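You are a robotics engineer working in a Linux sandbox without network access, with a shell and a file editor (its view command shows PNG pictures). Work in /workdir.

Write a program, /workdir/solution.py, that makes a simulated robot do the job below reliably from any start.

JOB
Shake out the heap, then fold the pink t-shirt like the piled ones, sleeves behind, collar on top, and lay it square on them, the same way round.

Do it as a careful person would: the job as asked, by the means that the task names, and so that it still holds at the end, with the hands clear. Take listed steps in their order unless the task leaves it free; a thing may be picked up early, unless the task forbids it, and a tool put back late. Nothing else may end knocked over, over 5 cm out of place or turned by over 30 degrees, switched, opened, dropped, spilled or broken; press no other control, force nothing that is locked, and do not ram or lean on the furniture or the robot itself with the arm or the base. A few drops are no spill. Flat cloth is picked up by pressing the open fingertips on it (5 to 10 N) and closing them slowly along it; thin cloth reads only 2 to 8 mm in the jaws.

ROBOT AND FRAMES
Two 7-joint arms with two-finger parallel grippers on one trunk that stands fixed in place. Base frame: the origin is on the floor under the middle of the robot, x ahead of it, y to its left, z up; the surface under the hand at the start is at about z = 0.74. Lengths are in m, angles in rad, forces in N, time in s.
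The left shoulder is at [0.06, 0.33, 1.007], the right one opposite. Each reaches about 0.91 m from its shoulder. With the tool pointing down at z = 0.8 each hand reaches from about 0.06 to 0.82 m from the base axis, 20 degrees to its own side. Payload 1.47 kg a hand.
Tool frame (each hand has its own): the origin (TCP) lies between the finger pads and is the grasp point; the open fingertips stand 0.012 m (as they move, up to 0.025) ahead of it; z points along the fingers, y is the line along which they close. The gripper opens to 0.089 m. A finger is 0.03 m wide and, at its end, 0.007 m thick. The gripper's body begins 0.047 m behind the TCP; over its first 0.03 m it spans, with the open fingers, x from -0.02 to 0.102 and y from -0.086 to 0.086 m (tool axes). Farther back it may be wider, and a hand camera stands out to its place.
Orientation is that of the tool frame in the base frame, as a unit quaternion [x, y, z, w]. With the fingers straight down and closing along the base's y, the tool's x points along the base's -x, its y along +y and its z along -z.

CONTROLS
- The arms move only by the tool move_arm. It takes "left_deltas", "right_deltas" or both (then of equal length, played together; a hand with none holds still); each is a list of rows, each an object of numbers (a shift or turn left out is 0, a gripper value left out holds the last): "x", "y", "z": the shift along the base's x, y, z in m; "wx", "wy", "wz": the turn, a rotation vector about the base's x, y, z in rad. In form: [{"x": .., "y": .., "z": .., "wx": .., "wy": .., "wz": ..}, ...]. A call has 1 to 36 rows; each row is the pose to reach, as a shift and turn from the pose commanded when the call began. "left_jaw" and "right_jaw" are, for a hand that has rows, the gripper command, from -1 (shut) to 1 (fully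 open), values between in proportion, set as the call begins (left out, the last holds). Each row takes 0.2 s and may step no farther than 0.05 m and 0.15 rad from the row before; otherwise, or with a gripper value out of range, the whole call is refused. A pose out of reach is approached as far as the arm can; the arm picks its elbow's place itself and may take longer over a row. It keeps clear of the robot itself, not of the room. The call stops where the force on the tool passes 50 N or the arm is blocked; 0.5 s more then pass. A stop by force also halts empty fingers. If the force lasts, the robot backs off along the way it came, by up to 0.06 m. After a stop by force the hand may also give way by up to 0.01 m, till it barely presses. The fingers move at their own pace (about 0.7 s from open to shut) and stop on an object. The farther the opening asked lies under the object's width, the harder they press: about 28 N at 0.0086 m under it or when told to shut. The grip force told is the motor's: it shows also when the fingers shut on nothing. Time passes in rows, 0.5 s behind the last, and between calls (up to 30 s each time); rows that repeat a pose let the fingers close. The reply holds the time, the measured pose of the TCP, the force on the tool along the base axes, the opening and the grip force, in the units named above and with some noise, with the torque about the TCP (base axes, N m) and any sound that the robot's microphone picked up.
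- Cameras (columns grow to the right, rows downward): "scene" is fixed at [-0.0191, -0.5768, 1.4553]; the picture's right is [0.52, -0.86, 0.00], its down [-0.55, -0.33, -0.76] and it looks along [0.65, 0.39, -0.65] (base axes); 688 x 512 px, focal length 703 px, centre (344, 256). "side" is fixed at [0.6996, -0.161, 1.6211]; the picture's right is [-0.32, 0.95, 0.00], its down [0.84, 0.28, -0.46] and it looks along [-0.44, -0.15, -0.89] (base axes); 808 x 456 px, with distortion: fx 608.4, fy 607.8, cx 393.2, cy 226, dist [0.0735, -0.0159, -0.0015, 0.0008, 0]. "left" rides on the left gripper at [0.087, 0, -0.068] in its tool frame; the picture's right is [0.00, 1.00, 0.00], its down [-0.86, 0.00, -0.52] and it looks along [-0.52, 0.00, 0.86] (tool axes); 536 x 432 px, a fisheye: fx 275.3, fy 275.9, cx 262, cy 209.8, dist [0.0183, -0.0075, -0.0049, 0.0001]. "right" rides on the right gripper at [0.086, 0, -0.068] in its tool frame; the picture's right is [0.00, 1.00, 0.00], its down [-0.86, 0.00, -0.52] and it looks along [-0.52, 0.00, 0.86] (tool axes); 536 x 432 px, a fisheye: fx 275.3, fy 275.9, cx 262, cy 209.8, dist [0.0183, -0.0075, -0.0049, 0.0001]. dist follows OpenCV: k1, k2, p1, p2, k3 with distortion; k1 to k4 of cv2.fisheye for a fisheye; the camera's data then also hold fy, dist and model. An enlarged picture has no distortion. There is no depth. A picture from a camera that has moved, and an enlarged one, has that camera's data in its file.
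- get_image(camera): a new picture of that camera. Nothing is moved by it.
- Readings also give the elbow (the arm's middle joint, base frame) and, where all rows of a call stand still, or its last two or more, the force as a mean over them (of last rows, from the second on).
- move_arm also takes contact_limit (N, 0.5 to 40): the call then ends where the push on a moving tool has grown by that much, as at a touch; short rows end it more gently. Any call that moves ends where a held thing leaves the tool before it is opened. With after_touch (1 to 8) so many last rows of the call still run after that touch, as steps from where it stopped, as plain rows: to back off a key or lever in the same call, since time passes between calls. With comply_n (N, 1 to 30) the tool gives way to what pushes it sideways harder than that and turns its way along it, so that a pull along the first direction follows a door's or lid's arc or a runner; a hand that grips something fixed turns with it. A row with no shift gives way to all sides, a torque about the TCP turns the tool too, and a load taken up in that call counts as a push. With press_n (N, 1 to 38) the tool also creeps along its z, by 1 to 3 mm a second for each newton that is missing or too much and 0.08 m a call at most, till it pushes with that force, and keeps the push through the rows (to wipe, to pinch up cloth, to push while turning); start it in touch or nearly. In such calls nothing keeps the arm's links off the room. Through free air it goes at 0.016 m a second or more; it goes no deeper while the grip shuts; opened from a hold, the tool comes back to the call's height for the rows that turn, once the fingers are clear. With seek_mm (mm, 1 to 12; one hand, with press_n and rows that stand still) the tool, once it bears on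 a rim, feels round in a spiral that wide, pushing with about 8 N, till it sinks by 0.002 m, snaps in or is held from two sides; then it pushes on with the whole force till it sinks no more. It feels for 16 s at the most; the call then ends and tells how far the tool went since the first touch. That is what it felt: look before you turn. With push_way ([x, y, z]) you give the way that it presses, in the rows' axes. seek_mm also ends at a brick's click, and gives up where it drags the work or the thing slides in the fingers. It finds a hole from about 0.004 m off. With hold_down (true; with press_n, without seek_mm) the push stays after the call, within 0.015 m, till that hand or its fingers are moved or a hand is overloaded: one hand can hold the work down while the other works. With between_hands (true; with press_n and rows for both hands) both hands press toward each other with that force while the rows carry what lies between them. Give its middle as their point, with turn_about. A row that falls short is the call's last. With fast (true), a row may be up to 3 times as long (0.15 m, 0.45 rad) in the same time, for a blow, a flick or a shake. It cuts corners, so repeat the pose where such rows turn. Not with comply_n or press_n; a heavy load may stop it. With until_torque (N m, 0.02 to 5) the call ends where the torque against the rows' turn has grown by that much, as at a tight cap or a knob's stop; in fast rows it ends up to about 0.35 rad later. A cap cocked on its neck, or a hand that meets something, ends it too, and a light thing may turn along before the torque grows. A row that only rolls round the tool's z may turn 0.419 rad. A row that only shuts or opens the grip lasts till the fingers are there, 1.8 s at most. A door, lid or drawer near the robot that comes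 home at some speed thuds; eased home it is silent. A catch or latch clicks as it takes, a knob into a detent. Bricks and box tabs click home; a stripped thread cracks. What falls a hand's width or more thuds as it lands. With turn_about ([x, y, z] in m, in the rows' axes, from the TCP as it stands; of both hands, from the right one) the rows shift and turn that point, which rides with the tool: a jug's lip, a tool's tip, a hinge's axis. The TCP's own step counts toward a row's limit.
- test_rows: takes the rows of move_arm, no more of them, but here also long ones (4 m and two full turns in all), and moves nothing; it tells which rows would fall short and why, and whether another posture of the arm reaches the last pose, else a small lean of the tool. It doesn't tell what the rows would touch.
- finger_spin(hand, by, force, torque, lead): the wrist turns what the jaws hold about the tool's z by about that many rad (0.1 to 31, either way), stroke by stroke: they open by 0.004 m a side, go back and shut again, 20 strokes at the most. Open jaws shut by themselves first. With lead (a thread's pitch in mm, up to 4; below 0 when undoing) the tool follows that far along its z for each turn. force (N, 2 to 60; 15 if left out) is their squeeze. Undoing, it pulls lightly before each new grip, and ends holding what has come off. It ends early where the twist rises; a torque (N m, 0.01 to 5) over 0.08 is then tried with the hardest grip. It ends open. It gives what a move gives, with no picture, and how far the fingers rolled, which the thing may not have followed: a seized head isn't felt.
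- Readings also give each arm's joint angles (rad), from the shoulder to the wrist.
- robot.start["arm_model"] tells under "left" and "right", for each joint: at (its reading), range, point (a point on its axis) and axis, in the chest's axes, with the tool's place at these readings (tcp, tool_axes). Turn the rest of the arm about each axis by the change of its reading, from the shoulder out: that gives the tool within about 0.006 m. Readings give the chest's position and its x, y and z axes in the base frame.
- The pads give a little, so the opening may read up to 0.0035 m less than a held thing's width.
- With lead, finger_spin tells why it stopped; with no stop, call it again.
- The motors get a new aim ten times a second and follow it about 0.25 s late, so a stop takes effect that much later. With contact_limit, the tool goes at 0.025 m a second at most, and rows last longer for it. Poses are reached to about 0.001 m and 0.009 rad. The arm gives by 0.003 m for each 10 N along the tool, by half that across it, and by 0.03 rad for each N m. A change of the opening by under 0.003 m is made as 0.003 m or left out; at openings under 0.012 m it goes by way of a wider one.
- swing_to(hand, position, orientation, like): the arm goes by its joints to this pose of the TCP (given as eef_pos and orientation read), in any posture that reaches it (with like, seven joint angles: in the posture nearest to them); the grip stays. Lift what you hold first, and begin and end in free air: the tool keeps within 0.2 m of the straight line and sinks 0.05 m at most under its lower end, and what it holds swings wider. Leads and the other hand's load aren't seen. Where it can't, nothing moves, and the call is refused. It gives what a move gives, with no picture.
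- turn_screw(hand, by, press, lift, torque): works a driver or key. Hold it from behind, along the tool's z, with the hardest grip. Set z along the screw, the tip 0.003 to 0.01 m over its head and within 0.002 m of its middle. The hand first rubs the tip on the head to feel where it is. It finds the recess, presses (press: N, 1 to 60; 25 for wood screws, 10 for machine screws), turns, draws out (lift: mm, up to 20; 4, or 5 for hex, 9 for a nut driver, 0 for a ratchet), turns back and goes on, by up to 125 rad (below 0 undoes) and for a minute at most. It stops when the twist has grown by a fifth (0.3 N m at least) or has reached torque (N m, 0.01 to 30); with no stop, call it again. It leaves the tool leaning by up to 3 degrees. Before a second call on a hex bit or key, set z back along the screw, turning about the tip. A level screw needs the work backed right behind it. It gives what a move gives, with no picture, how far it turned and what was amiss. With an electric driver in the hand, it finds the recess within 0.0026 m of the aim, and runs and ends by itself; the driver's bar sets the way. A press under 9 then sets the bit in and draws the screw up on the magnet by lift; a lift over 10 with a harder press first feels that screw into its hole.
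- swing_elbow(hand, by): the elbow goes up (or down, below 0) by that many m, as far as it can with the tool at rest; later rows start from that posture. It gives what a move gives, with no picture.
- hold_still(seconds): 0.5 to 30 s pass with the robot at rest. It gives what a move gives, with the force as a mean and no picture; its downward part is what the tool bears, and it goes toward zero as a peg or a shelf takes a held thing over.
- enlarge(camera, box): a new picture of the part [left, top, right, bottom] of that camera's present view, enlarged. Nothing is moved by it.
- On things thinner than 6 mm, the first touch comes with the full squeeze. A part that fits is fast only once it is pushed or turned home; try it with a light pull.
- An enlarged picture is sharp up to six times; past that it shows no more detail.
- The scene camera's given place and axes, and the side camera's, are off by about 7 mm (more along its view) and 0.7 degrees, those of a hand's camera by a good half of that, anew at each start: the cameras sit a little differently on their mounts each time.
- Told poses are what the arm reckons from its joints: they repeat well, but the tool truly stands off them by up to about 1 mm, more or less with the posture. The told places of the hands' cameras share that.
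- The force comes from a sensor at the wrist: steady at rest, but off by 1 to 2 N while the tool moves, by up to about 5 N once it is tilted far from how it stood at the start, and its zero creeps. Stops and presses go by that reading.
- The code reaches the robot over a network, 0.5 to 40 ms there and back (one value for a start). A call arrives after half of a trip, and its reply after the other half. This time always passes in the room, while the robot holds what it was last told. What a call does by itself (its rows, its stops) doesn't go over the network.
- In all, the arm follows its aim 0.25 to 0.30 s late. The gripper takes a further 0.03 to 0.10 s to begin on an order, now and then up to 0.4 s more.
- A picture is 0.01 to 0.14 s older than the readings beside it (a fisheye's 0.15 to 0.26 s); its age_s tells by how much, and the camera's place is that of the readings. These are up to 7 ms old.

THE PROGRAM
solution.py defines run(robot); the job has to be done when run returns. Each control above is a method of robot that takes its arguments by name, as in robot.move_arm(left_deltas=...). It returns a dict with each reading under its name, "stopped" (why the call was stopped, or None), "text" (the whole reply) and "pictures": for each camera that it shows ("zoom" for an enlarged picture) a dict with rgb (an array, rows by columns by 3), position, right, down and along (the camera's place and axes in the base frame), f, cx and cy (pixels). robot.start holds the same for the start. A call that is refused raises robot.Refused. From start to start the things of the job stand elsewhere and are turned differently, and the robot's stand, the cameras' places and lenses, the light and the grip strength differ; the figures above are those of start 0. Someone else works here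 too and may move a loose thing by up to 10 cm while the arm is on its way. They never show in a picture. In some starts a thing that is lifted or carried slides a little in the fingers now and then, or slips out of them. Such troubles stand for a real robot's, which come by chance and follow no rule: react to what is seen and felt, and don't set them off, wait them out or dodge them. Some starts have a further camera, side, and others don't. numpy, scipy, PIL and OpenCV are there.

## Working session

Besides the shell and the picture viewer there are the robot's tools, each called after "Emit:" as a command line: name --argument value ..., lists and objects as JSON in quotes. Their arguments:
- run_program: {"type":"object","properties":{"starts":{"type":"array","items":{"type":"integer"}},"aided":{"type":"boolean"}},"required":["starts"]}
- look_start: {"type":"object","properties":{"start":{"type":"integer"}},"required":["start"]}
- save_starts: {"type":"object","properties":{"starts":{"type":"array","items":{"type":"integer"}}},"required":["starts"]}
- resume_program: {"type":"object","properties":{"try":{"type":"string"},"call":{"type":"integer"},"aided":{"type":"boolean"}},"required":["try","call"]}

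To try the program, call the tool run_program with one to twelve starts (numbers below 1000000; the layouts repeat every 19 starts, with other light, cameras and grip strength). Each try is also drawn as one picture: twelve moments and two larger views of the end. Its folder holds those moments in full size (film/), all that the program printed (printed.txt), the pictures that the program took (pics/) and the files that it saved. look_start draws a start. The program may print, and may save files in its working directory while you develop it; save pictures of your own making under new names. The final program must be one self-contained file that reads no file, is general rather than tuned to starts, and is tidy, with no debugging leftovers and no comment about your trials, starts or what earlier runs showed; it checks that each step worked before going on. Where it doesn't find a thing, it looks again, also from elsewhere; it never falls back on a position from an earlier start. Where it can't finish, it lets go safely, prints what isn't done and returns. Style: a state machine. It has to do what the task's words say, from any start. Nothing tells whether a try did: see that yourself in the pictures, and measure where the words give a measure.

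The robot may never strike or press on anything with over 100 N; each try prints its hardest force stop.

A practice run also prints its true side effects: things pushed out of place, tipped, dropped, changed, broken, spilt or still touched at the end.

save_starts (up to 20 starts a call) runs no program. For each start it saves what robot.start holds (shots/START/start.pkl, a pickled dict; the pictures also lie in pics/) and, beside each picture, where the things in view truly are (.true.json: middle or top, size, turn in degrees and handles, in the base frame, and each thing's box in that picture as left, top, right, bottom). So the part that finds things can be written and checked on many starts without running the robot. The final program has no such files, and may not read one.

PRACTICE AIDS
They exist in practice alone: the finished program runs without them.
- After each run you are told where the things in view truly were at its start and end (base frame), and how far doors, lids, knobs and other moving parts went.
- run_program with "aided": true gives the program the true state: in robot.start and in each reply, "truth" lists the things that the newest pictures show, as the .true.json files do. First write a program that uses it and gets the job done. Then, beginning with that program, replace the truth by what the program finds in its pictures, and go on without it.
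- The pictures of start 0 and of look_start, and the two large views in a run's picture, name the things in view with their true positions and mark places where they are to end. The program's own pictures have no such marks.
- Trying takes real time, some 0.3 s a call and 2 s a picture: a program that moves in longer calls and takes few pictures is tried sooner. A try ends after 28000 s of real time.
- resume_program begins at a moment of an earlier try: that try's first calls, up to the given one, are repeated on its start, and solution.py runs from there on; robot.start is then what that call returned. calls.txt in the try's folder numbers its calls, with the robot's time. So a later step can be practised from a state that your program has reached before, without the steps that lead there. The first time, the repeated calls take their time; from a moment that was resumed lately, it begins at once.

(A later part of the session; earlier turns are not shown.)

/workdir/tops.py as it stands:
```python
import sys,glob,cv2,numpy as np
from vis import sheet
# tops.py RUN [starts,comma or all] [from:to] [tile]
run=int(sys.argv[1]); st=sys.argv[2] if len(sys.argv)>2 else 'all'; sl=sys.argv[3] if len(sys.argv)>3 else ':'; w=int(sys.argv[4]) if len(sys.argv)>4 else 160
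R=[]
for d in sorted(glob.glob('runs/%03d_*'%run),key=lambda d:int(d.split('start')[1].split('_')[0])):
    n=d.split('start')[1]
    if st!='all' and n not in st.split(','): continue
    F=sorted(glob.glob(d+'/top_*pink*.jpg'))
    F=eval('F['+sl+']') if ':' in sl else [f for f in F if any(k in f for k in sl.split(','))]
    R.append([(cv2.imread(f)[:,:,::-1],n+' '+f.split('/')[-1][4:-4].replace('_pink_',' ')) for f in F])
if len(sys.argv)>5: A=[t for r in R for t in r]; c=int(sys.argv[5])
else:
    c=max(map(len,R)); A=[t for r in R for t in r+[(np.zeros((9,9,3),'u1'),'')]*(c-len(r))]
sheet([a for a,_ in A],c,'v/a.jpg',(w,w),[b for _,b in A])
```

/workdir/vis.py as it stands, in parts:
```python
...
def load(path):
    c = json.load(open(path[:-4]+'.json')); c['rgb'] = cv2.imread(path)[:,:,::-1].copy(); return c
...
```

```bash
cd /workdir && for n in 13 14 15 98; do sed -n '/== stack/,/== check/p' runs/039_start$n/log.txt | grep -v "swing\]" | cut -c1-175 | sed -n '3,4p;7,11p'; python - <<EOF
import pickle,glob
f=glob.glob('runs/039_start$n/top_*pink_stack.jpg')[0].split('_pink')[0]+'.pkl'
print(pickle.load(open(f,'rb'))[3]['own_corners'])
EOF
done; python tops.py 39 13,14,15,98 stack,check 330 4
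```

```text
LOOK 14 [189] at [0.51  0.001] area 0.075 hems [] front (0.594,-0.001,0,0.000x0.000) 0.0 {'lies_open': 0.51, 'top_z': 0.767}
   sides [-0.085 -0.085 -0.086 -0.086 -0.086 -0.085 -0.086 -0.084  0.088  0.089  0.088  0.09   0.088  0.092  0.096  0.102]
  [194 t=288.7] l[0.513 0.029 0.75 ] [ 0.  -0.5  1.6] F[-1.  2.  8.] g0.0408 | r[ 0.515 -0.031  0.748] [-0.   0.4 -1.5] F[-1. -2.  8.] g0.04 E [-0.28  1.24] 
  [195 t=294.3] l[0.515 0.027 0.75 ] [ 0.  -0.5  1.6] F[-0.  0. 10.] g0.006 | r[ 0.516 -0.028  0.749] [-0.   0.4 -1.5] F[-0. -1. 10.] g0.0036 E [-0.28  1.24] 
  [196 t=297.2] l[0.509 0.028 1.021] [-0.  -0.6  1.6] F[-0. -0.  0.] g0.006 | r[ 0.51  -0.029  1.021] [-0.   0.4 -1.5] F[-0. -1. -1.] g0.0036 E [-0.3  1.3] 
  [197 t=300.4] l[ 0.59  -0.239  1.026] [ 0.1 -0.7  1.5] F[-1.  0.  0.] g0.0048 | r[ 0.588 -0.295  1.027] [ 0.   0.4 -1.6] F[ 0. -0. -1.] g0.0036 E [-0.34  1.29] 
  [198 t=303.8] l[ 0.365 -0.227  0.8  ] [ 0.2 -0.6  1.5] F[-0. -1.  3.] g0.0048 | r[ 0.361 -0.282  0.799] [ 0.2  0.4 -1.6] F[ 0. -1. -0.] g0.0036 E [-0.33  1.3 ] 
[[0.297, 0.033, 0.742], [0.292, -0.019, 0.742], [0.619, 0.016, 0.741], [0.642, -0.029, 0.748]]
LOOK 17 [207] at [0.498 0.061] area 0.080 hems [] front (0.587,0.068,1,0.000x0.000) 0.0 {'lies_open': 0.54, 'top_z': 0.767}
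   sides [-0.102 -0.098 -0.097 -0.096 -0.099 -0.099 -0.1   -0.103  0.087  0.089  0.089  0.087  0.086  0.087  0.088  0.086]
  [212 t=347.5] l[0.505 0.092 0.75 ] [ 0.  -0.5  1.6] F[-1.  3. 10.] g0.0409 | r[0.507 0.033 0.748] [ 0.   0.4 -1.6] F[-0. -2.  8.] g0.0403 E [-0.27  1.23] 
  [213 t=353.1] l[0.505 0.091 0.751] [ 0.  -0.5  1.6] F[-2.  1. 11.] g0.0064 | r[0.508 0.034 0.749] [ 0.   0.4 -1.6] F[ 0. -2.  8.] g0.0072 E [-0.27  1.23] 
  [214 t=355.5] l[0.501 0.091 1.023] [ 0.  -0.6  1.6] F[ 0.  0. -1.] g0.0061 | r[0.5   0.032 1.022] [-0.   0.4 -1.6] F[ 0. -1. -2.] g0.0061 E [-0.29  1.29] 
  [215 t=359.1] l[ 0.604 -0.249  1.03 ] [ 0.1 -0.7  1.2] F[ 0.  0. -1.] g0.0052 | r[ 0.586 -0.301  1.029] [ 0.1  0.4 -1.9] F[ 0. -1. -1.] g0.0061 E [-0.34  1.29] 
  [216 t=362.6] l[ 0.386 -0.175  0.8  ] [ 0.2 -0.6  1.3] F[ 1. -1.  2.] g0.0052 | r[ 0.368 -0.228  0.799] [ 0.2  0.3 -1.9] F[ 1. -1.  0.] g0.0064 E [-0.33  1.3 ] 
[[0.292, 0.109, 0.742], [0.299, 0.025, 0.741], [0.652, 0.087, 0.748], [0.617, 0.033, 0.747]]
LOOK 14 [168] at [ 0.47  -0.005] area 0.074 hems [] front (0.553,-0.004,-0,0.000x0.000) 0.0 {'lies_open': 0.5, 'top_z': 0.768}
   sides [-0.093 -0.087 -0.086 -0.088 -0.091 -0.089 -0.091 -0.089  0.084  0.084  0.084  0.084  0.084  0.088  0.089  0.093]
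  [173 t=275.3] l[0.475 0.022 0.749] [ 0.  -0.5  1.6] F[-2.  1.  9.] g0.041 | r[ 0.474 -0.035  0.749] [-0.   0.4 -1.6] F[-2. -1.  9.] g0.041 E [-0.25  1.26] 
  [174 t=280.9] l[0.475 0.021 0.75 ] [ 0.  -0.5  1.6] F[-1. -0. 10.] g0.0062 | r[ 0.475 -0.034  0.75 ] [ 0.   0.4 -1.6] F[-2.  0.  9.] g0.0062 E [-0.25  1.26] 
  [175 t=283.0] l[0.471 0.022 1.021] [ 0.  -0.6  1.6] F[-0. -1.  0.] g0.0059 | r[ 0.472 -0.036  1.02 ] [-0.   0.4 -1.6] F[-0.  1. -1.] g0.0059 E [-0.31  1.3 ] 
  [176 t=286.0] l[ 0.596 -0.217  1.026] [ 0.  -0.7  1.6] F[-1. -0. -0.] g0.0062 | r[ 0.596 -0.272  1.027] [-0.   0.4 -1.6] F[ 0.  1. -0.] g0.0059 E [-0.32  1.28] 
  [177 t=289.5] l[ 0.37  -0.217  0.8  ] [ 0.3 -0.6  1.6] F[ 0. -1.  1.] g0.0062 | r[ 0.37  -0.272  0.799] [ 0.3  0.4 -1.6] F[1. 1. 1.] g0.0059 E [-0.37  1.3 ] 
[[0.254, 0.03, 0.742], [0.259, -0.041, 0.742], [0.579, 0.049, 0.741], [0.6, -0.042, 0.748]]
LOOK 23 [308] at [0.449 0.006] area 0.078 hems [] front (0.539,-0.007,-1,0.000x0.000) 0.0 {'lies_open': 0.52, 'top_z': 0.767}
   sides [-0.082 -0.077 -0.078 -0.076 -0.076 -0.08  -0.083 -0.085  0.105  0.104  0.104  0.102  0.101  0.098  0.099  0.097]
  [313 t=514.5] l[0.458 0.037 0.75 ] [-0.  -0.5  1.5] F[-1.  2.  9.] g0.0405 | r[ 0.454 -0.022  0.749] [ 0.   0.4 -1.6] F[-1. -2.  8.] g0.0401 E [-0.26  1.27] 
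  [314 t=520.1] l[0.459 0.035 0.751] [-0.  -0.5  1.5] F[-1. -0. 10.] g0.0068 | r[ 0.455 -0.02   0.749] [ 0.   0.4 -1.6] F[-1. -0. 10.] g0.0068 E [-0.26  1.27] 
  [315 t=522.7] l[0.453 0.036 1.027] [-0.  -0.6  1.5] F[-0. -1.  0.] g0.0065 | r[ 0.452 -0.023  1.026] [ 0.   0.4 -1.6] F[ 0. -0. -1.] g0.0061 E [-0.32  1.3 ] 
  [316 t=525.7] l[ 0.464 -0.229  1.031] [-0.  -0.6  1.5] F[ 0. -0.  0.] g0.0065 | r[ 0.461 -0.284  1.032] [ 0.   0.4 -1.6] F[-0. -0. -1.] g0.0061 E [-0.35  1.3 ] 
  [317 t=529.8] l[ 0.233 -0.216  0.799] [ 0.2 -0.6  1.5] F[ 0. -1.  3.] g0.0065 | r[ 0.231 -0.274  0.799] [-0.3  0.4 -1.6] F[ 2. -0.  2.] g0.0047 E [-0.35  1.29] 
[[0.231, 0.053, 0.742], [0.242, -0.031, 0.741], [0.582, 0.008, 0.745], [0.547, -0.033, 0.741]]
```

View /workdir/v/a.jpg

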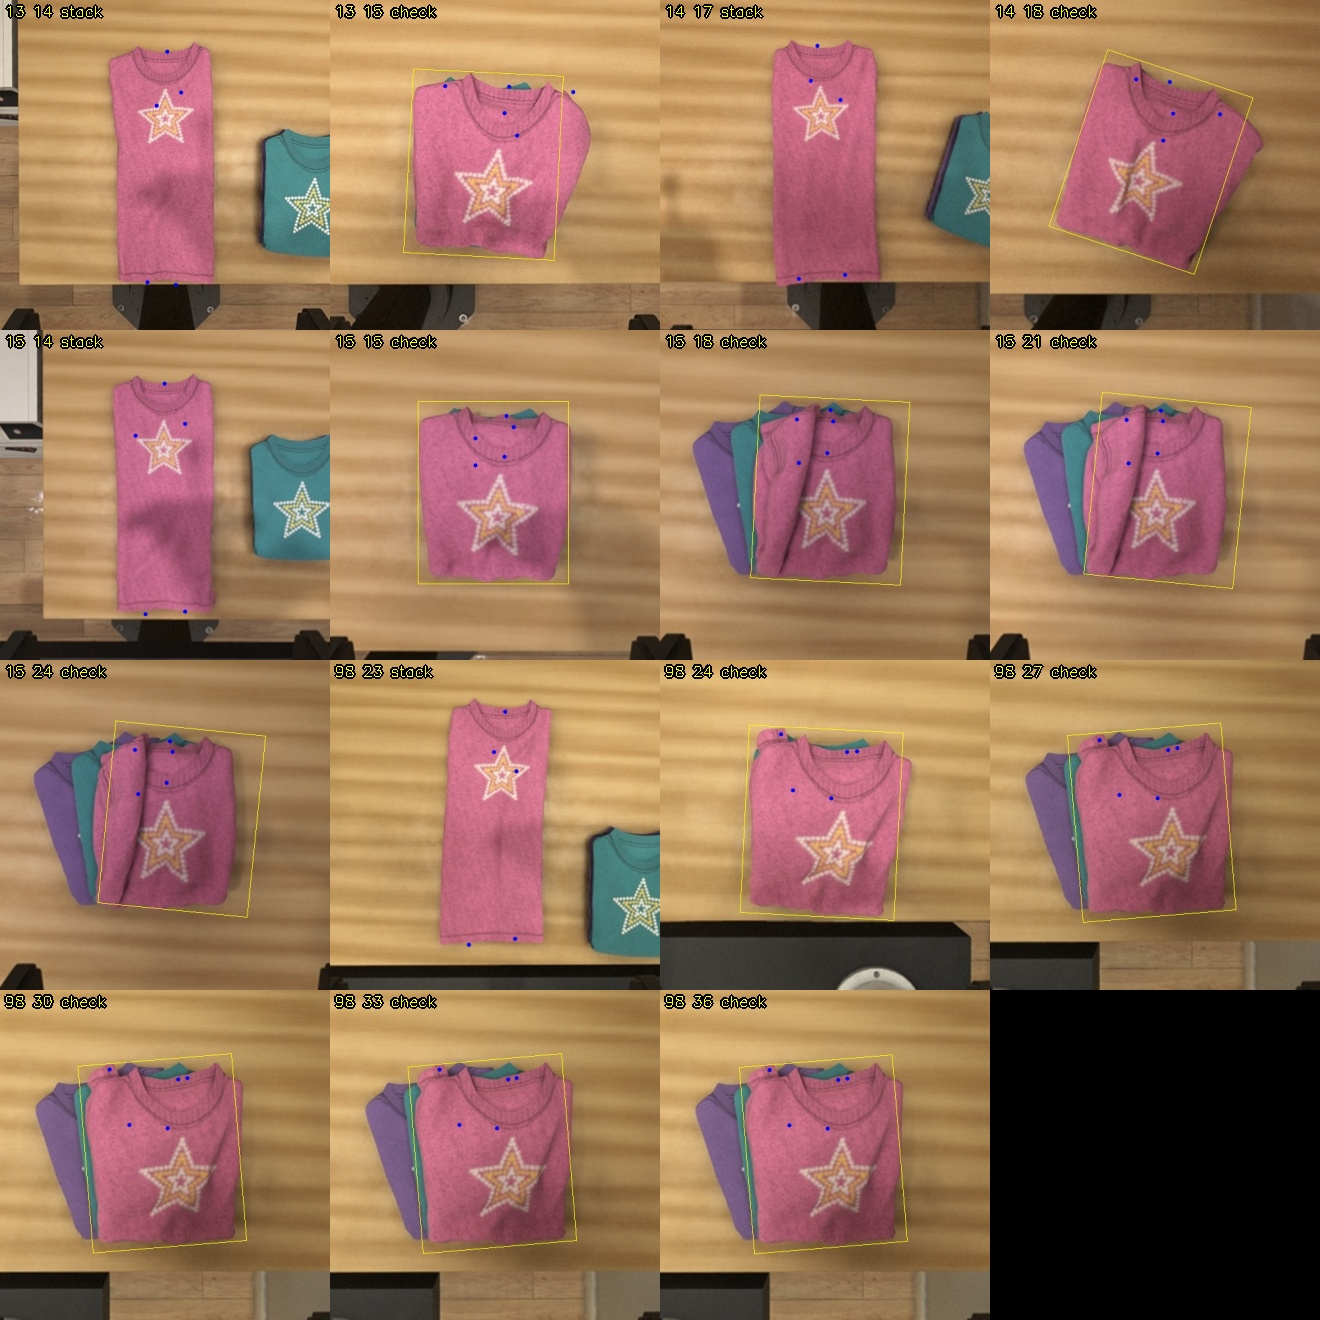

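```bash
cd /workdir && wc -l *.py && cat arms.py
```

```text
    74 acts.py
   510 arms.py
    64 dev.py
    91 exp.py
    28 feas.py
    28 feas2.py
    14 feas3.py
    17 folds.py
    25 iksim.py
   481 job.py
    14 kin.py
    14 last.py
   175 lib0.py
    12 oz.py
   198 see.py
    10 sh.py
     6 solution.py
    16 summ.py
    11 t1.py
    26 t2.py
    16 t3.py
    19 t4.py
     9 t5.py
    19 t6.py
     8 t7.py
    15 tops.py
   135 tracks.py
    34 vis.py
  2069 total
import itertools
import math

import cv2
import numpy as np
from scipy import ndimage
from scipy.spatial.transform import Rotation

HANDS = ("left", "right")
OTHER = {"left": "right", "right": "left"}
SHOULDER = {"left": np.array([0.06, 0.33, 1.007]), "right": np.array([0.06, -0.33, 1.007])}
TABLE_Z = 0.74
TIP = 0.025                 # the shut fingertips stand this far ahead of the TCP
FULL_GAP = 0.0888
FINGER_WIDTH = 0.03
UPPER_ARM, FOREARM = 0.2977, 0.351
REACH = 0.628               # shoulder to wrist, a little short of the stretched arm
CLEAR = 0.012               # least room between the two arms
ELBOW_ROOM = 0.115          # the elbow's housing reaches this far to the right of its joint

# Balls that enclose a hand, in tool axes from the fingertips: x, y, z, radius.
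HAND_BALLS = np.array([
    [0, 0, -0.03, 0.026], [0, 0.035, -0.075, 0.028], [0, -0.035, -0.075, 0.028],
    [0, 0.025, -0.125, 0.045], [0, -0.025, -0.125, 0.045], [0.087, 0, -0.093, 0.027],
    [0.06, 0, -0.125, 0.02], [-0.04, 0, -0.125, 0.025], [0, 0, -0.17, 0.052],
    [0, 0, -0.22, 0.056], [0, 0, -0.275, 0.056]])
ELBOW = len(HAND_BALLS) + 5
RADII = np.r_[HAND_BALLS[:, 3], 0.07, 0.07, 0.075, 0.075, 0.08, 0.08, 0.08, 0.08, 0.085, 0.075]
LEANS = np.array([(x, y) for x in np.arange(-10, 11) for y in np.arange(-10, 11)
                  if math.hypot(x, y) <= 10.5]) * 0.15


class Trouble(Exception):
    """A step did not work; the state machine lets go and looks again."""


# ---------------------------------------------------------------- geometry
# A pose is [x, y, z, lean x, lean y, spin]: the place of the fingertips, the way and angle
# by which the fingers point off the vertical, and the heading of the camera's side.
# A station is a dict of poses by hand; a track is one hand's list of wished poses.

def wrap(angle):
    return (angle + np.pi) % (2 * np.pi) - np.pi


def unit(angle):
    return np.array([math.cos(angle), math.sin(angle)])


def heading(v):
    return math.atan2(v[1], v[0])


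def norm(v):
    return float(np.linalg.norm(v))


def normed(v):
    return np.asarray(v) / max(norm(v), 1e-9)


def across(v):
    return np.array([-v[1], v[0]])


def bearing(hand, point):
    return heading(np.asarray(point)[:2] - SHOULDER[hand][:2])


def distance_from(hand, point):
    return norm(np.asarray(point)[:2] - SHOULDER[hand][:2])


def tilt_of(lean):
    lean = np.asarray(lean)
    return Rotation.from_rotvec(np.stack([lean[..., 1], -lean[..., 0], 0 * lean[..., 0]], -1))


def rotation_of(pose):
    spin = pose[..., 5]
    upright = Rotation.from_quat(np.stack([np.cos(spin / 2), np.sin(spin / 2), 0 * spin, 0 * spin], -1))
    return tilt_of(pose[..., 3:5]) * upright


def tcp_of(pose):
    return pose[..., :3] - rotation_of(pose).apply([0, 0, TIP])


def pose_at(point, height, spin=0.0, lean=(0, 0)):
    return np.r_[point[:2], TABLE_Z + height, lean, spin]


def shifted(pose, by):
    return pose + np.r_[by, 0, 0, 0]


def raised(station, by):
    return {hand: shifted(pose, (0, 0, by)) for hand, pose in station.items()}


def backed(station, height):
    """The station drawn back along the fingers till it is that much higher."""
    tools = {hand: rotation_of(pose).apply([0, 0, 1.0]) for hand, pose in station.items()}
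    return {hand: shifted(pose, height * tools[hand] / tools[hand][2]) for hand, pose in station.items()}


def widened(station, by):
    """The station with its two hands that much farther apart."""
    return {hand: shifted(pose, np.r_[by / 2 * normed((pose - station[OTHER[hand]])[:2]), 0])
            for hand, pose in station.items()}


def span_of(station):
    return norm((station["left"] - station["right"])[:2]) if len(station) == 2 else np.inf


class Box:
    """A level rectangle. Places on it are (s, t): from its middle along its way and to the left."""

    def __init__(self, middle, way, length, width):
        self.middle, self.way, self.length, self.width = np.asarray(middle), way, length, width

    def at(self, s, t=0.0):
        return self.middle + s * self.way + t * across(self.way)

    def local(self, points):
        return (points - self.middle) @ self.way, (points - self.middle) @ across(self.way)

    def distance(self, points):
        s, t = self.local(points)
        return np.hypot(np.maximum(np.abs(s) - self.length / 2, 0), np.maximum(np.abs(t) - self.width / 2, 0))

    def corners(self):
        signs = np.array([[1, 1], [1, -1], [-1, -1], [-1, 1]]) / 2
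        return self.middle + signs @ np.array([self.length * self.way, self.width * across(self.way)])

    def gap_to(self, other):
        return min(a.distance(np.vstack([b.corners(), b.middle])).min() for a, b in ((self, other), (other, self)))

    def slid(self, side, length, turn):
        """The box after an arc that sets out by the angle side off its way."""
        start = heading(self.way)
        chord = length * np.sinc(turn / (2 * np.pi)) * unit(start + side + turn / 2)
        return Box(self.middle + chord, unit(start + turn), self.length, self.width)

    def carried(self, before, after):
        """The box after it has gone along with another."""
        turn = heading(after.way) - heading(before.way)
        return Box(after.at(*before.local(self.middle)), unit(heading(self.way) + turn), self.length, self.width)

    def offset_from(self, other):
        return norm(self.middle - other.middle) + 0.1 * norm(self.way - other.way)


# ---------------------------------------------------------------- planning

def arm_balls(hand, poses):
    """Balls round hand and arm, elbow up, and the stretch from shoulder to wrist, for each pose."""
    axes = rotation_of(poses).as_matrix()
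    centres = poses[:, None, :3] + np.einsum("nij,mj->nmi", axes, HAND_BALLS[:, :3])
    tool = axes[:, :, 2]
    top = poses[:, :3] - (0.247 + TIP) * tool - SHOULDER[hand]
    offset = np.cross(tool, np.cross([0, 0, 1.0], top))
    wrist = top - 0.076 * offset / np.linalg.norm(offset, axis=1, keepdims=True)
    stretch = np.linalg.norm(wrist, axis=1, keepdims=True)
    line = wrist / stretch
    span = np.minimum(stretch, UPPER_ARM + FOREARM)
    foot = (UPPER_ARM ** 2 - FOREARM ** 2 + span ** 2) / (2 * span)
    upward = np.array([0, 0, 1.0]) - line * line[:, 2:]
    upward /= np.linalg.norm(upward, axis=1, keepdims=True)
    elbow = foot * line + np.sqrt(np.maximum(UPPER_ARM ** 2 - foot ** 2, 0)) * upward
    links = [wrist + (elbow - wrist) * k for k in np.linspace(0, 1, 6)] + [elbow * k for k in (0.7, 0.35, 0)]
    links.append(elbow * 0 + [0, 0, -0.12])
    centres = np.concatenate([centres, np.stack(links, 1) + SHOULDER[hand]], 1)
    return centres, stretch[:, 0]


def room_between(left, right):
    """Least distance between the arms' balls; the leading axes broadcast."""
    square = ((left ** 2).sum(-1)[..., :, None] + (right ** 2).sum(-1)[..., None, :]
              - 2 * left @ np.swapaxes(right, -1, -2))
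    return (np.sqrt(np.maximum(square, 0)) - RADII[:, None] - RADII).min((-1, -2))


def best_first(options):
    return sorted(options, key=lambda option: option[0])


def wound(hand, track):
    """The track with its spins wound to the middle of the last joint's range, and what that costs."""
    off = track[:, 5] - np.array([bearing(hand, pose) for pose in track])
    turns = round((off.max() + off.min()) / (4 * np.pi)) * 2 * np.pi
    worst = np.abs(off - turns).max()
    if worst > 2.85:
        raise Trouble("the wrist does not turn that far")
    return track - [0, 0, 0, 0, 0, turns], 0.25 * max(worst - 1.5, 0) ** 2


class Room:
    """What is known of table and pile, and poses that keep clear of them. A wall may stand at the right."""

    def __init__(self):
        self.near, self.right, self.left = 0.2, -np.inf, np.inf
        self.pile, self.pile_height = None, 0.0

    def parks(self):
        return {"left": pose_at((0.36, 0.40), 0.31), "right": pose_at((0.36, max(-0.46, self.right + 0.2)), 0.31)}

    def on_table(self, points, margin):
        x, y = np.atleast_2d(points).T
        return bool(np.all((x > self.near + margin) & (y > self.right + margin) & (y < self.left - margin)))

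    def off_wall(self, centres):
        return (centres[..., 1] - RADII).min(-1) - self.right

    def fit(self, hand, poses, mind_pile=True):
        """Which of the poses the arm reaches with nothing but its fingers touching; its balls; its stretch."""
        centres, stretch = arm_balls(hand, poses)
        body, heights = centres[:, 1:], centres[:, 1:, 2] - TABLE_Z
        good = ((stretch < REACH) & (stretch > 0.17) & (self.off_wall(centres) > 0.005)
                & ((heights - RADII[1:]).min(1) > np.minimum(poses[:, 2] - TABLE_Z, 0.05) + 0.012))
        if self.pile and mind_pile:
            gaps = np.hypot(self.pile.distance(body[..., :2]), np.maximum(heights - self.pile_height, 0))
            good &= (gaps > RADII[1:] - 0.01).all(1)
        return good, centres, stretch

    def lean_options(self, hand, wish, pinching, before, count=45):
        """The fitting leans nearest to the wish. A pinch leans only so that both fingers touch alike."""
        if pinching:
            leans = np.arange(-0.8, 0.81, 0.05)[:, None] * unit(wish[5])
        else:
            leans = wish[3:5] + np.vstack([LEANS, LEANS / 3])
        poses = np.tile(wish, (len(leans), 1))
        poses[:, 3:5] = leans
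        good, centres, stretch = self.fit(hand, poses)
        good &= np.hypot(*leans.T) < 1.6
        cost = ((leans - wish[3:5]) ** 2).sum(1) + 200 * np.maximum(stretch - REACH + 0.015, 0) ** 2
        if before:
            cost += 0.3 * ((leans - before[hand][3:5]) ** 2).sum(1)
        order = np.flatnonzero(good)[np.argsort(cost[good])]
        if len(order) == 0:
            raise Trouble("a place is out of reach")
        if len(order) > count:
            order = np.r_[order[:10], order[10:(count - 10) * 8:8]]
        return poses[order], centres[order], cost[order]

    def settle(self, wishes, pinching=False, before=None):
        """A station at the wished places that is in reach and keeps the arms apart, and its cost."""
        options = {hand: self.lean_options(hand, wish, pinching, before) for hand, wish in wishes.items()}
        if len(options) == 1:
            (hand, (poses, _, cost)), = options.items()
            return {hand: poses[0]}, cost[0]
        (left, left_balls, left_cost), (right, right_balls, right_cost) = (options[hand] for hand in HANDS)
        if room_between(left_balls[0], right_balls[0]) > CLEAR + 0.025:
            return {"left": left[0], "right": right[0]}, left_cost[0] + right_cost[0]
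        room = room_between(left_balls[:, None], right_balls[None])
        cost = left_cost[:, None] + right_cost + 600 * np.maximum(CLEAR + 0.025 - room, 0) ** 2
        cost[room < CLEAR + 0.01] = np.inf
        i, j = np.unravel_index(np.argmin(cost), cost.shape)
        if np.isinf(cost[i, j]):
            raise Trouble("the arms would meet")
        return {"left": left[i], "right": right[j]}, cost[i, j]

    def settle_way(self, wishes, before=None):
        way, total = [], 0.0
        for wish in wishes:
            before, cost = self.settle(wish, before=before)
            way.append(before)
            total += cost
        return way, total / len(way)

    def plan(self, hands, tracks):
        """How the hands pinch at the head of their tracks and follow them: (cost, [above, pinch, ...]) or None."""
        if any(distance_from(hand, pose) > 0.9 for hand, track in zip(hands, tracks) for pose in track):
            return None
        try:
            tracks, costs = zip(*map(wound, hands, tracks))
            wishes = [dict(zip(hands, poses)) for poses in zip(*tracks)]
            pinch, pinch_cost = self.settle(wishes[0], pinching=True)
            above, _ = self.settle(raised(widened(pinch, 0.08) if span_of(pinch) < 0.15 else pinch, 0.09))
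            way, way_cost = self.settle_way(wishes[1:], pinch)
        except Trouble:
            return None
        return pinch_cost + way_cost + sum(costs), [above, pinch, *way]

    def plans(self, tracks):
        """The plans for all ways of giving the tracks to the hands and of turning their cameras, the best first."""
        plans = [self.plan(hands, [np.array(track) + [0, 0, 0, 0, 0, flip] for track, flip in zip(tracks, flips)])
                 for hands in itertools.permutations(HANDS, len(tracks))
                 for flips in itertools.product((0, np.pi), repeat=len(tracks))]
        return best_first(filter(None, plans))


# ---------------------------------------------------------------- moving

def rows_through(stations, step, turn):
    """Evenly paced poses along the stations (an array: station, hand, pose), the first left out."""
    tcps = tcp_of(stations.reshape(-1, 6)).reshape(*stations.shape[:2], 3)
    shifts = np.linalg.norm(np.diff(tcps, axis=0), axis=2)
    turns = np.linalg.norm(np.diff(stations[..., 3:], axis=0), axis=2) * (1 + 0.3 * np.hypot(*stations[..., 3:5].T).max())
    clock = np.r_[0, np.cumsum(np.maximum(shifts / step, turns / turn).max(1) + 1e-6)]
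    times = np.linspace(0, clock[-1], math.ceil(clock[-1]) + 1)[1:]
    flat = stations.reshape(len(stations), -1)
    return np.stack([np.interp(times, clock, column) for column in flat.T], 1).reshape(len(times), -1, 6)


class Joints:
    """Foretells one arm's postures: its controller follows the tool with the least motion of the joints."""

    def __init__(self, start, hand):
        model, chest = start["arm_model"][hand], np.array(start["chest axes"])
        self.zero = np.array(model["at"])
        self.points = np.array([*model["point"], model["tcp"]]) @ chest + start["chest position"]
        self.axes = np.array([*model["axis"], *model["tool_axes"]]) @ chest

    def frames(self, angles):
        """The joints' points with the TCP, and their axes with the tool's."""
        points, axes = self.points.copy(), self.axes.copy()
        turns = Rotation.from_rotvec(self.axes[:7] * (angles - self.zero)[:, None]).as_matrix()
        for k in reversed(range(7)):
            points[k:] = (points[k:] - points[k]) @ turns[k].T + points[k]
            axes[k:] = axes[k:] @ turns[k].T
        return points, axes

    def solve(self, angles, pose, twist=None):
        """The nearby posture for the pose; if asked, with the upper arm at that twist."""
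        tcp, rotation = tcp_of(pose), rotation_of(pose)
        for _ in range(2):
            points, axes = self.frames(angles)
            miss = np.r_[tcp - points[7], (rotation * Rotation.from_matrix(axes[7:])).as_rotvec()]
            rates = np.vstack([np.cross(axes[:7], points[7] - points[:7]).T, axes[:7].T])
            if twist is not None:
                miss, rates = np.r_[miss, 0.3 * (twist - angles[2])], np.vstack([rates, 0.3 * np.eye(7)[2]])
            angles = angles + rates.T @ np.linalg.solve(rates @ rates.T + 1e-4 * np.eye(len(miss)), miss)
        return angles

    def elbows(self, angles, poses):
        elbows = []
        for pose in poses:
            angles = self.solve(angles, pose)
            elbows.append(self.frames(angles)[0][3])
        return np.array(elbows)

    def twisting(self, angles, pose, twist):
        """Postures by which the upper arm comes to that twist with the tool at rest."""
        postures = [angles]
        for step in np.linspace(angles[2], twist, 3 * math.ceil(abs(twist - angles[2]) / 0.5) + 1)[1:]:
            postures.append(self.solve(postures[-1], pose, step))
        return postures[::3]


class Arms:
    """Moves both arms through stations."""

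    def __init__(self, robot, room):
        self.robot, self.room = robot, room
        self.readings = dict(robot.start)
        self.joints = {hand: Joints(robot.start, hand) for hand in HANDS}

    def call(self, name, **arguments):
        try:
            reply = getattr(self.robot, name)(**arguments)
        except self.robot.Refused as refusal:
            raise Trouble(f"{name} was refused: {refusal}")
        self.readings.update(reply)
        return reply

    def gap(self, hand):
        return self.readings[hand + "_finger_gap"]

    def holds(self, hand):
        return 0.001 < self.gap(hand) < 0.02

    def pose(self, hand):
        rotation = Rotation.from_quat(self.readings[hand + "_orientation"])
        tool = rotation.apply([0, 0, 1.0])
        tip = self.readings[hand + "_eef_pos"] + TIP * tool
        lean = normed(tool[:2]) * math.atan2(math.hypot(tool[0], tool[1]), -tool[2])
        spin = heading((tilt_of(lean).inv() * rotation).apply([1.0, 0, 0]))
        last_joint = self.readings[hand + "_joint angles"][6] * (1 if hand == "left" else -1)
        rough = bearing(hand, tip - 0.25 * tool) + last_joint
        return np.r_[tip, lean, rough + wrap(spin - rough)]

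    def poses(self, hands=HANDS):
        return {hand: self.pose(hand) for hand in hands}

    def table_of(self, stations):
        """The present poses and the stations as an array; a hand that a station leaves out stays."""
        now, table = self.poses(), []
        for station in [{}, *stations]:
            now = {**now, **station}
            table.append([now[hand] for hand in HANDS])
        return np.array(table)

    def is_clear(self, rows):
        """Whether the rows keep the arms apart and off the wall, or at least no closer than they are."""
        rows = np.concatenate([self.table_of([]), rows])
        left, right = (arm_balls(hand, rows[:, i])[0] for i, hand in enumerate(HANDS))
        spare = np.minimum(room_between(left, right) - CLEAR, self.room.off_wall(right))
        return spare.min() > min(0, spare[0] - 0.003)

    def deltas(self, rows, hands):
        arguments = {}
        for hand in hands:
            now, poses = self.pose(hand), rows[:, HANDS.index(hand)]
            turns = (rotation_of(poses) * rotation_of(now).inv()).as_rotvec()
            arguments[hand + "_deltas"] = [dict(zip(("x", "y", "z", "wx", "wy", "wz"), map(float, row)))
                                           for row in np.c_[tcp_of(poses) - tcp_of(now), turns]]
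        return arguments

    def mind_elbow(self, hand, poses):
        """Twists the arm, if need be, so that its elbow stays up and off the wall along the poses. Tells if it will."""
        joints, pose = self.joints[hand], self.pose(hand)
        angles, upright = np.array(self.readings[hand + "_joint angles"]), arm_balls(hand, poses)[0][:, ELBOW]
        limit = min(self.room.right + ELBOW_ROOM, joints.frames(angles)[0][3, 1] - 0.003)
        options = []
        for twist in (angles[2], 0, 0.5, -0.5, 1, -1):
            postures = joints.twisting(angles, pose, twist)
            elbows = joints.elbows(postures[-1], poses)
            stray = np.linalg.norm(elbows - upright, axis=1).max()
            cost = (max(stray - 0.08, 0) + 10 * max(self.room.right + ELBOW_ROOM + 0.02 - elbows[:, 1].min(), 0)
                    + 0.02 * (len(postures) > 1))
            if elbows[:, 1].min() > limit and np.abs(postures[-1][6]) < 3.05:
                options.append((cost, postures[1:]))
                if cost <= 0.02:
                    break
        for posture in best_first(options)[0][1] if options else ():
            self.call("swing_to", hand=hand, position=tcp_of(pose).tolist(),
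                      orientation=rotation_of(pose).as_quat().tolist(), like=posture.tolist())
        return bool(options)

    def prepare(self, stations):
        """Whether the arms can go through the stations; sets their elbows for that."""
        table = self.table_of(stations)
        rows = rows_through(table, 0.05, 0.15)
        steps = np.concatenate([np.linspace(a, b, 2 + int(np.abs(b - a).max() / 1.5))[1:] for a, b in zip(table, table[1:])])
        return (self.is_clear(rows) and all(self.mind_elbow(hand, rows[:, i]) for i, hand in enumerate(HANDS))
                and "fall short" not in self.call("test_rows", **self.deltas(steps, HANDS))["text"])

    def play(self, rows, hands, gaps=None, **options):
        """Plays the rows. Returns whether a wanted touch ended them; other stops are Trouble."""
        if not self.is_clear(rows):
            raise Trouble("the way is not clear")
        jaws = {hand + "_jaw": min(2 * gap / FULL_GAP - 1, 1.0) for hand, gap in (gaps or {}).items()}
        for part in np.array_split(rows, math.ceil(len(rows) / 36)):
            stopped = self.call("move_arm", **self.deltas(part, hands), **jaws, **options)["stopped"]
            if stopped and "contact_limit" in options:
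                return True
            if stopped:
                raise Trouble(stopped)
            for hand in hands:
                miss = norm(self.pose(hand)[:3] - part[-1, HANDS.index(hand), :3])
                if miss > 0.02 and "press_n" not in options:
                    raise Trouble(f"the {hand} arm fell short by {miss:.3f} m")
        return False

    def move(self, *stations, step=0.047, turn=0.14, rest=0, **options):
        rows = rows_through(self.table_of(stations), step, turn)
        rows = np.concatenate([rows] + [rows[-1:]] * rest)
        return self.play(rows, [hand for hand in HANDS if any(hand in station for station in stations)], **options)

    def stay(self, hands, count=1, **options):
        self.move(self.poses(hands), rest=count - 1, **options)

    def travel(self, goal, gap=FULL_GAP, rest=0):
        """Takes empty hands to the goal, and one that it leaves out to its parking place."""
        parks = self.room.parks()
        gaps, goal = dict.fromkeys(goal, gap), {**parks, **goal}
        ways = [[goal]] + [[{hand: goal[hand]}, goal] for hand in HANDS]
        ways += [[{hand: parks[hand]}, {OTHER[hand]: goal[OTHER[hand]]}, goal] for hand in HANDS] + [[parks, goal]]
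        for way in ways:
            if self.prepare(way):
                return self.move(*way, step=0.09, turn=0.3, rest=rest, gaps=gaps, fast=True)
        raise Trouble("the arms block each other's way")

    def take(self, plans, gap=0.035, slack=0.01, force=7):
        """Pinches the cloth by the first plan that the arms can follow. Returns the rest of that plan."""
        for _, (above, pinch, *way) in plans[:5]:
            self.travel(above, gap)
            if self.prepare([pinch, *way]):
                break
        else:
            raise Trouble("the arms cannot follow any plan")
        pile, top = self.room.pile, TABLE_Z + self.room.pile_height
        for pose in pinch.values():
            if pile.distance(pose[:2]) < 0.04:
                slack = max(slack, top + 0.012 - pose[2])
        self.move(backed(pinch, slack), step=0.03)
        self.stay(pinch, 2 + round(slack / 0.0032), press_n=force)
        self.stay(pinch, gaps=dict.fromkeys(pinch, 0), press_n=force)
        self.check_hold(pinch)
        return way

    def check_hold(self, hands):
        if not all(self.holds(hand) for hand in hands):
            raise Trouble("a hand holds no cloth")

    def carry(self, *stations, **options):
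        self.move(*stations, **options)
        self.check_hold(stations[-1])

    def shake(self, high, count):
        """Flicks the hanging cloth down and up."""
        low = raised(high, -0.08)
        self.play(self.table_of([low, low, high, high] * count)[1:], list(high), fast=True)
        self.check_hold(high)

    def release(self, *exits, gap=0.028):
        self.stay(exits[0], gaps=dict.fromkeys(exits[0], gap))
        self.move(*exits)
```

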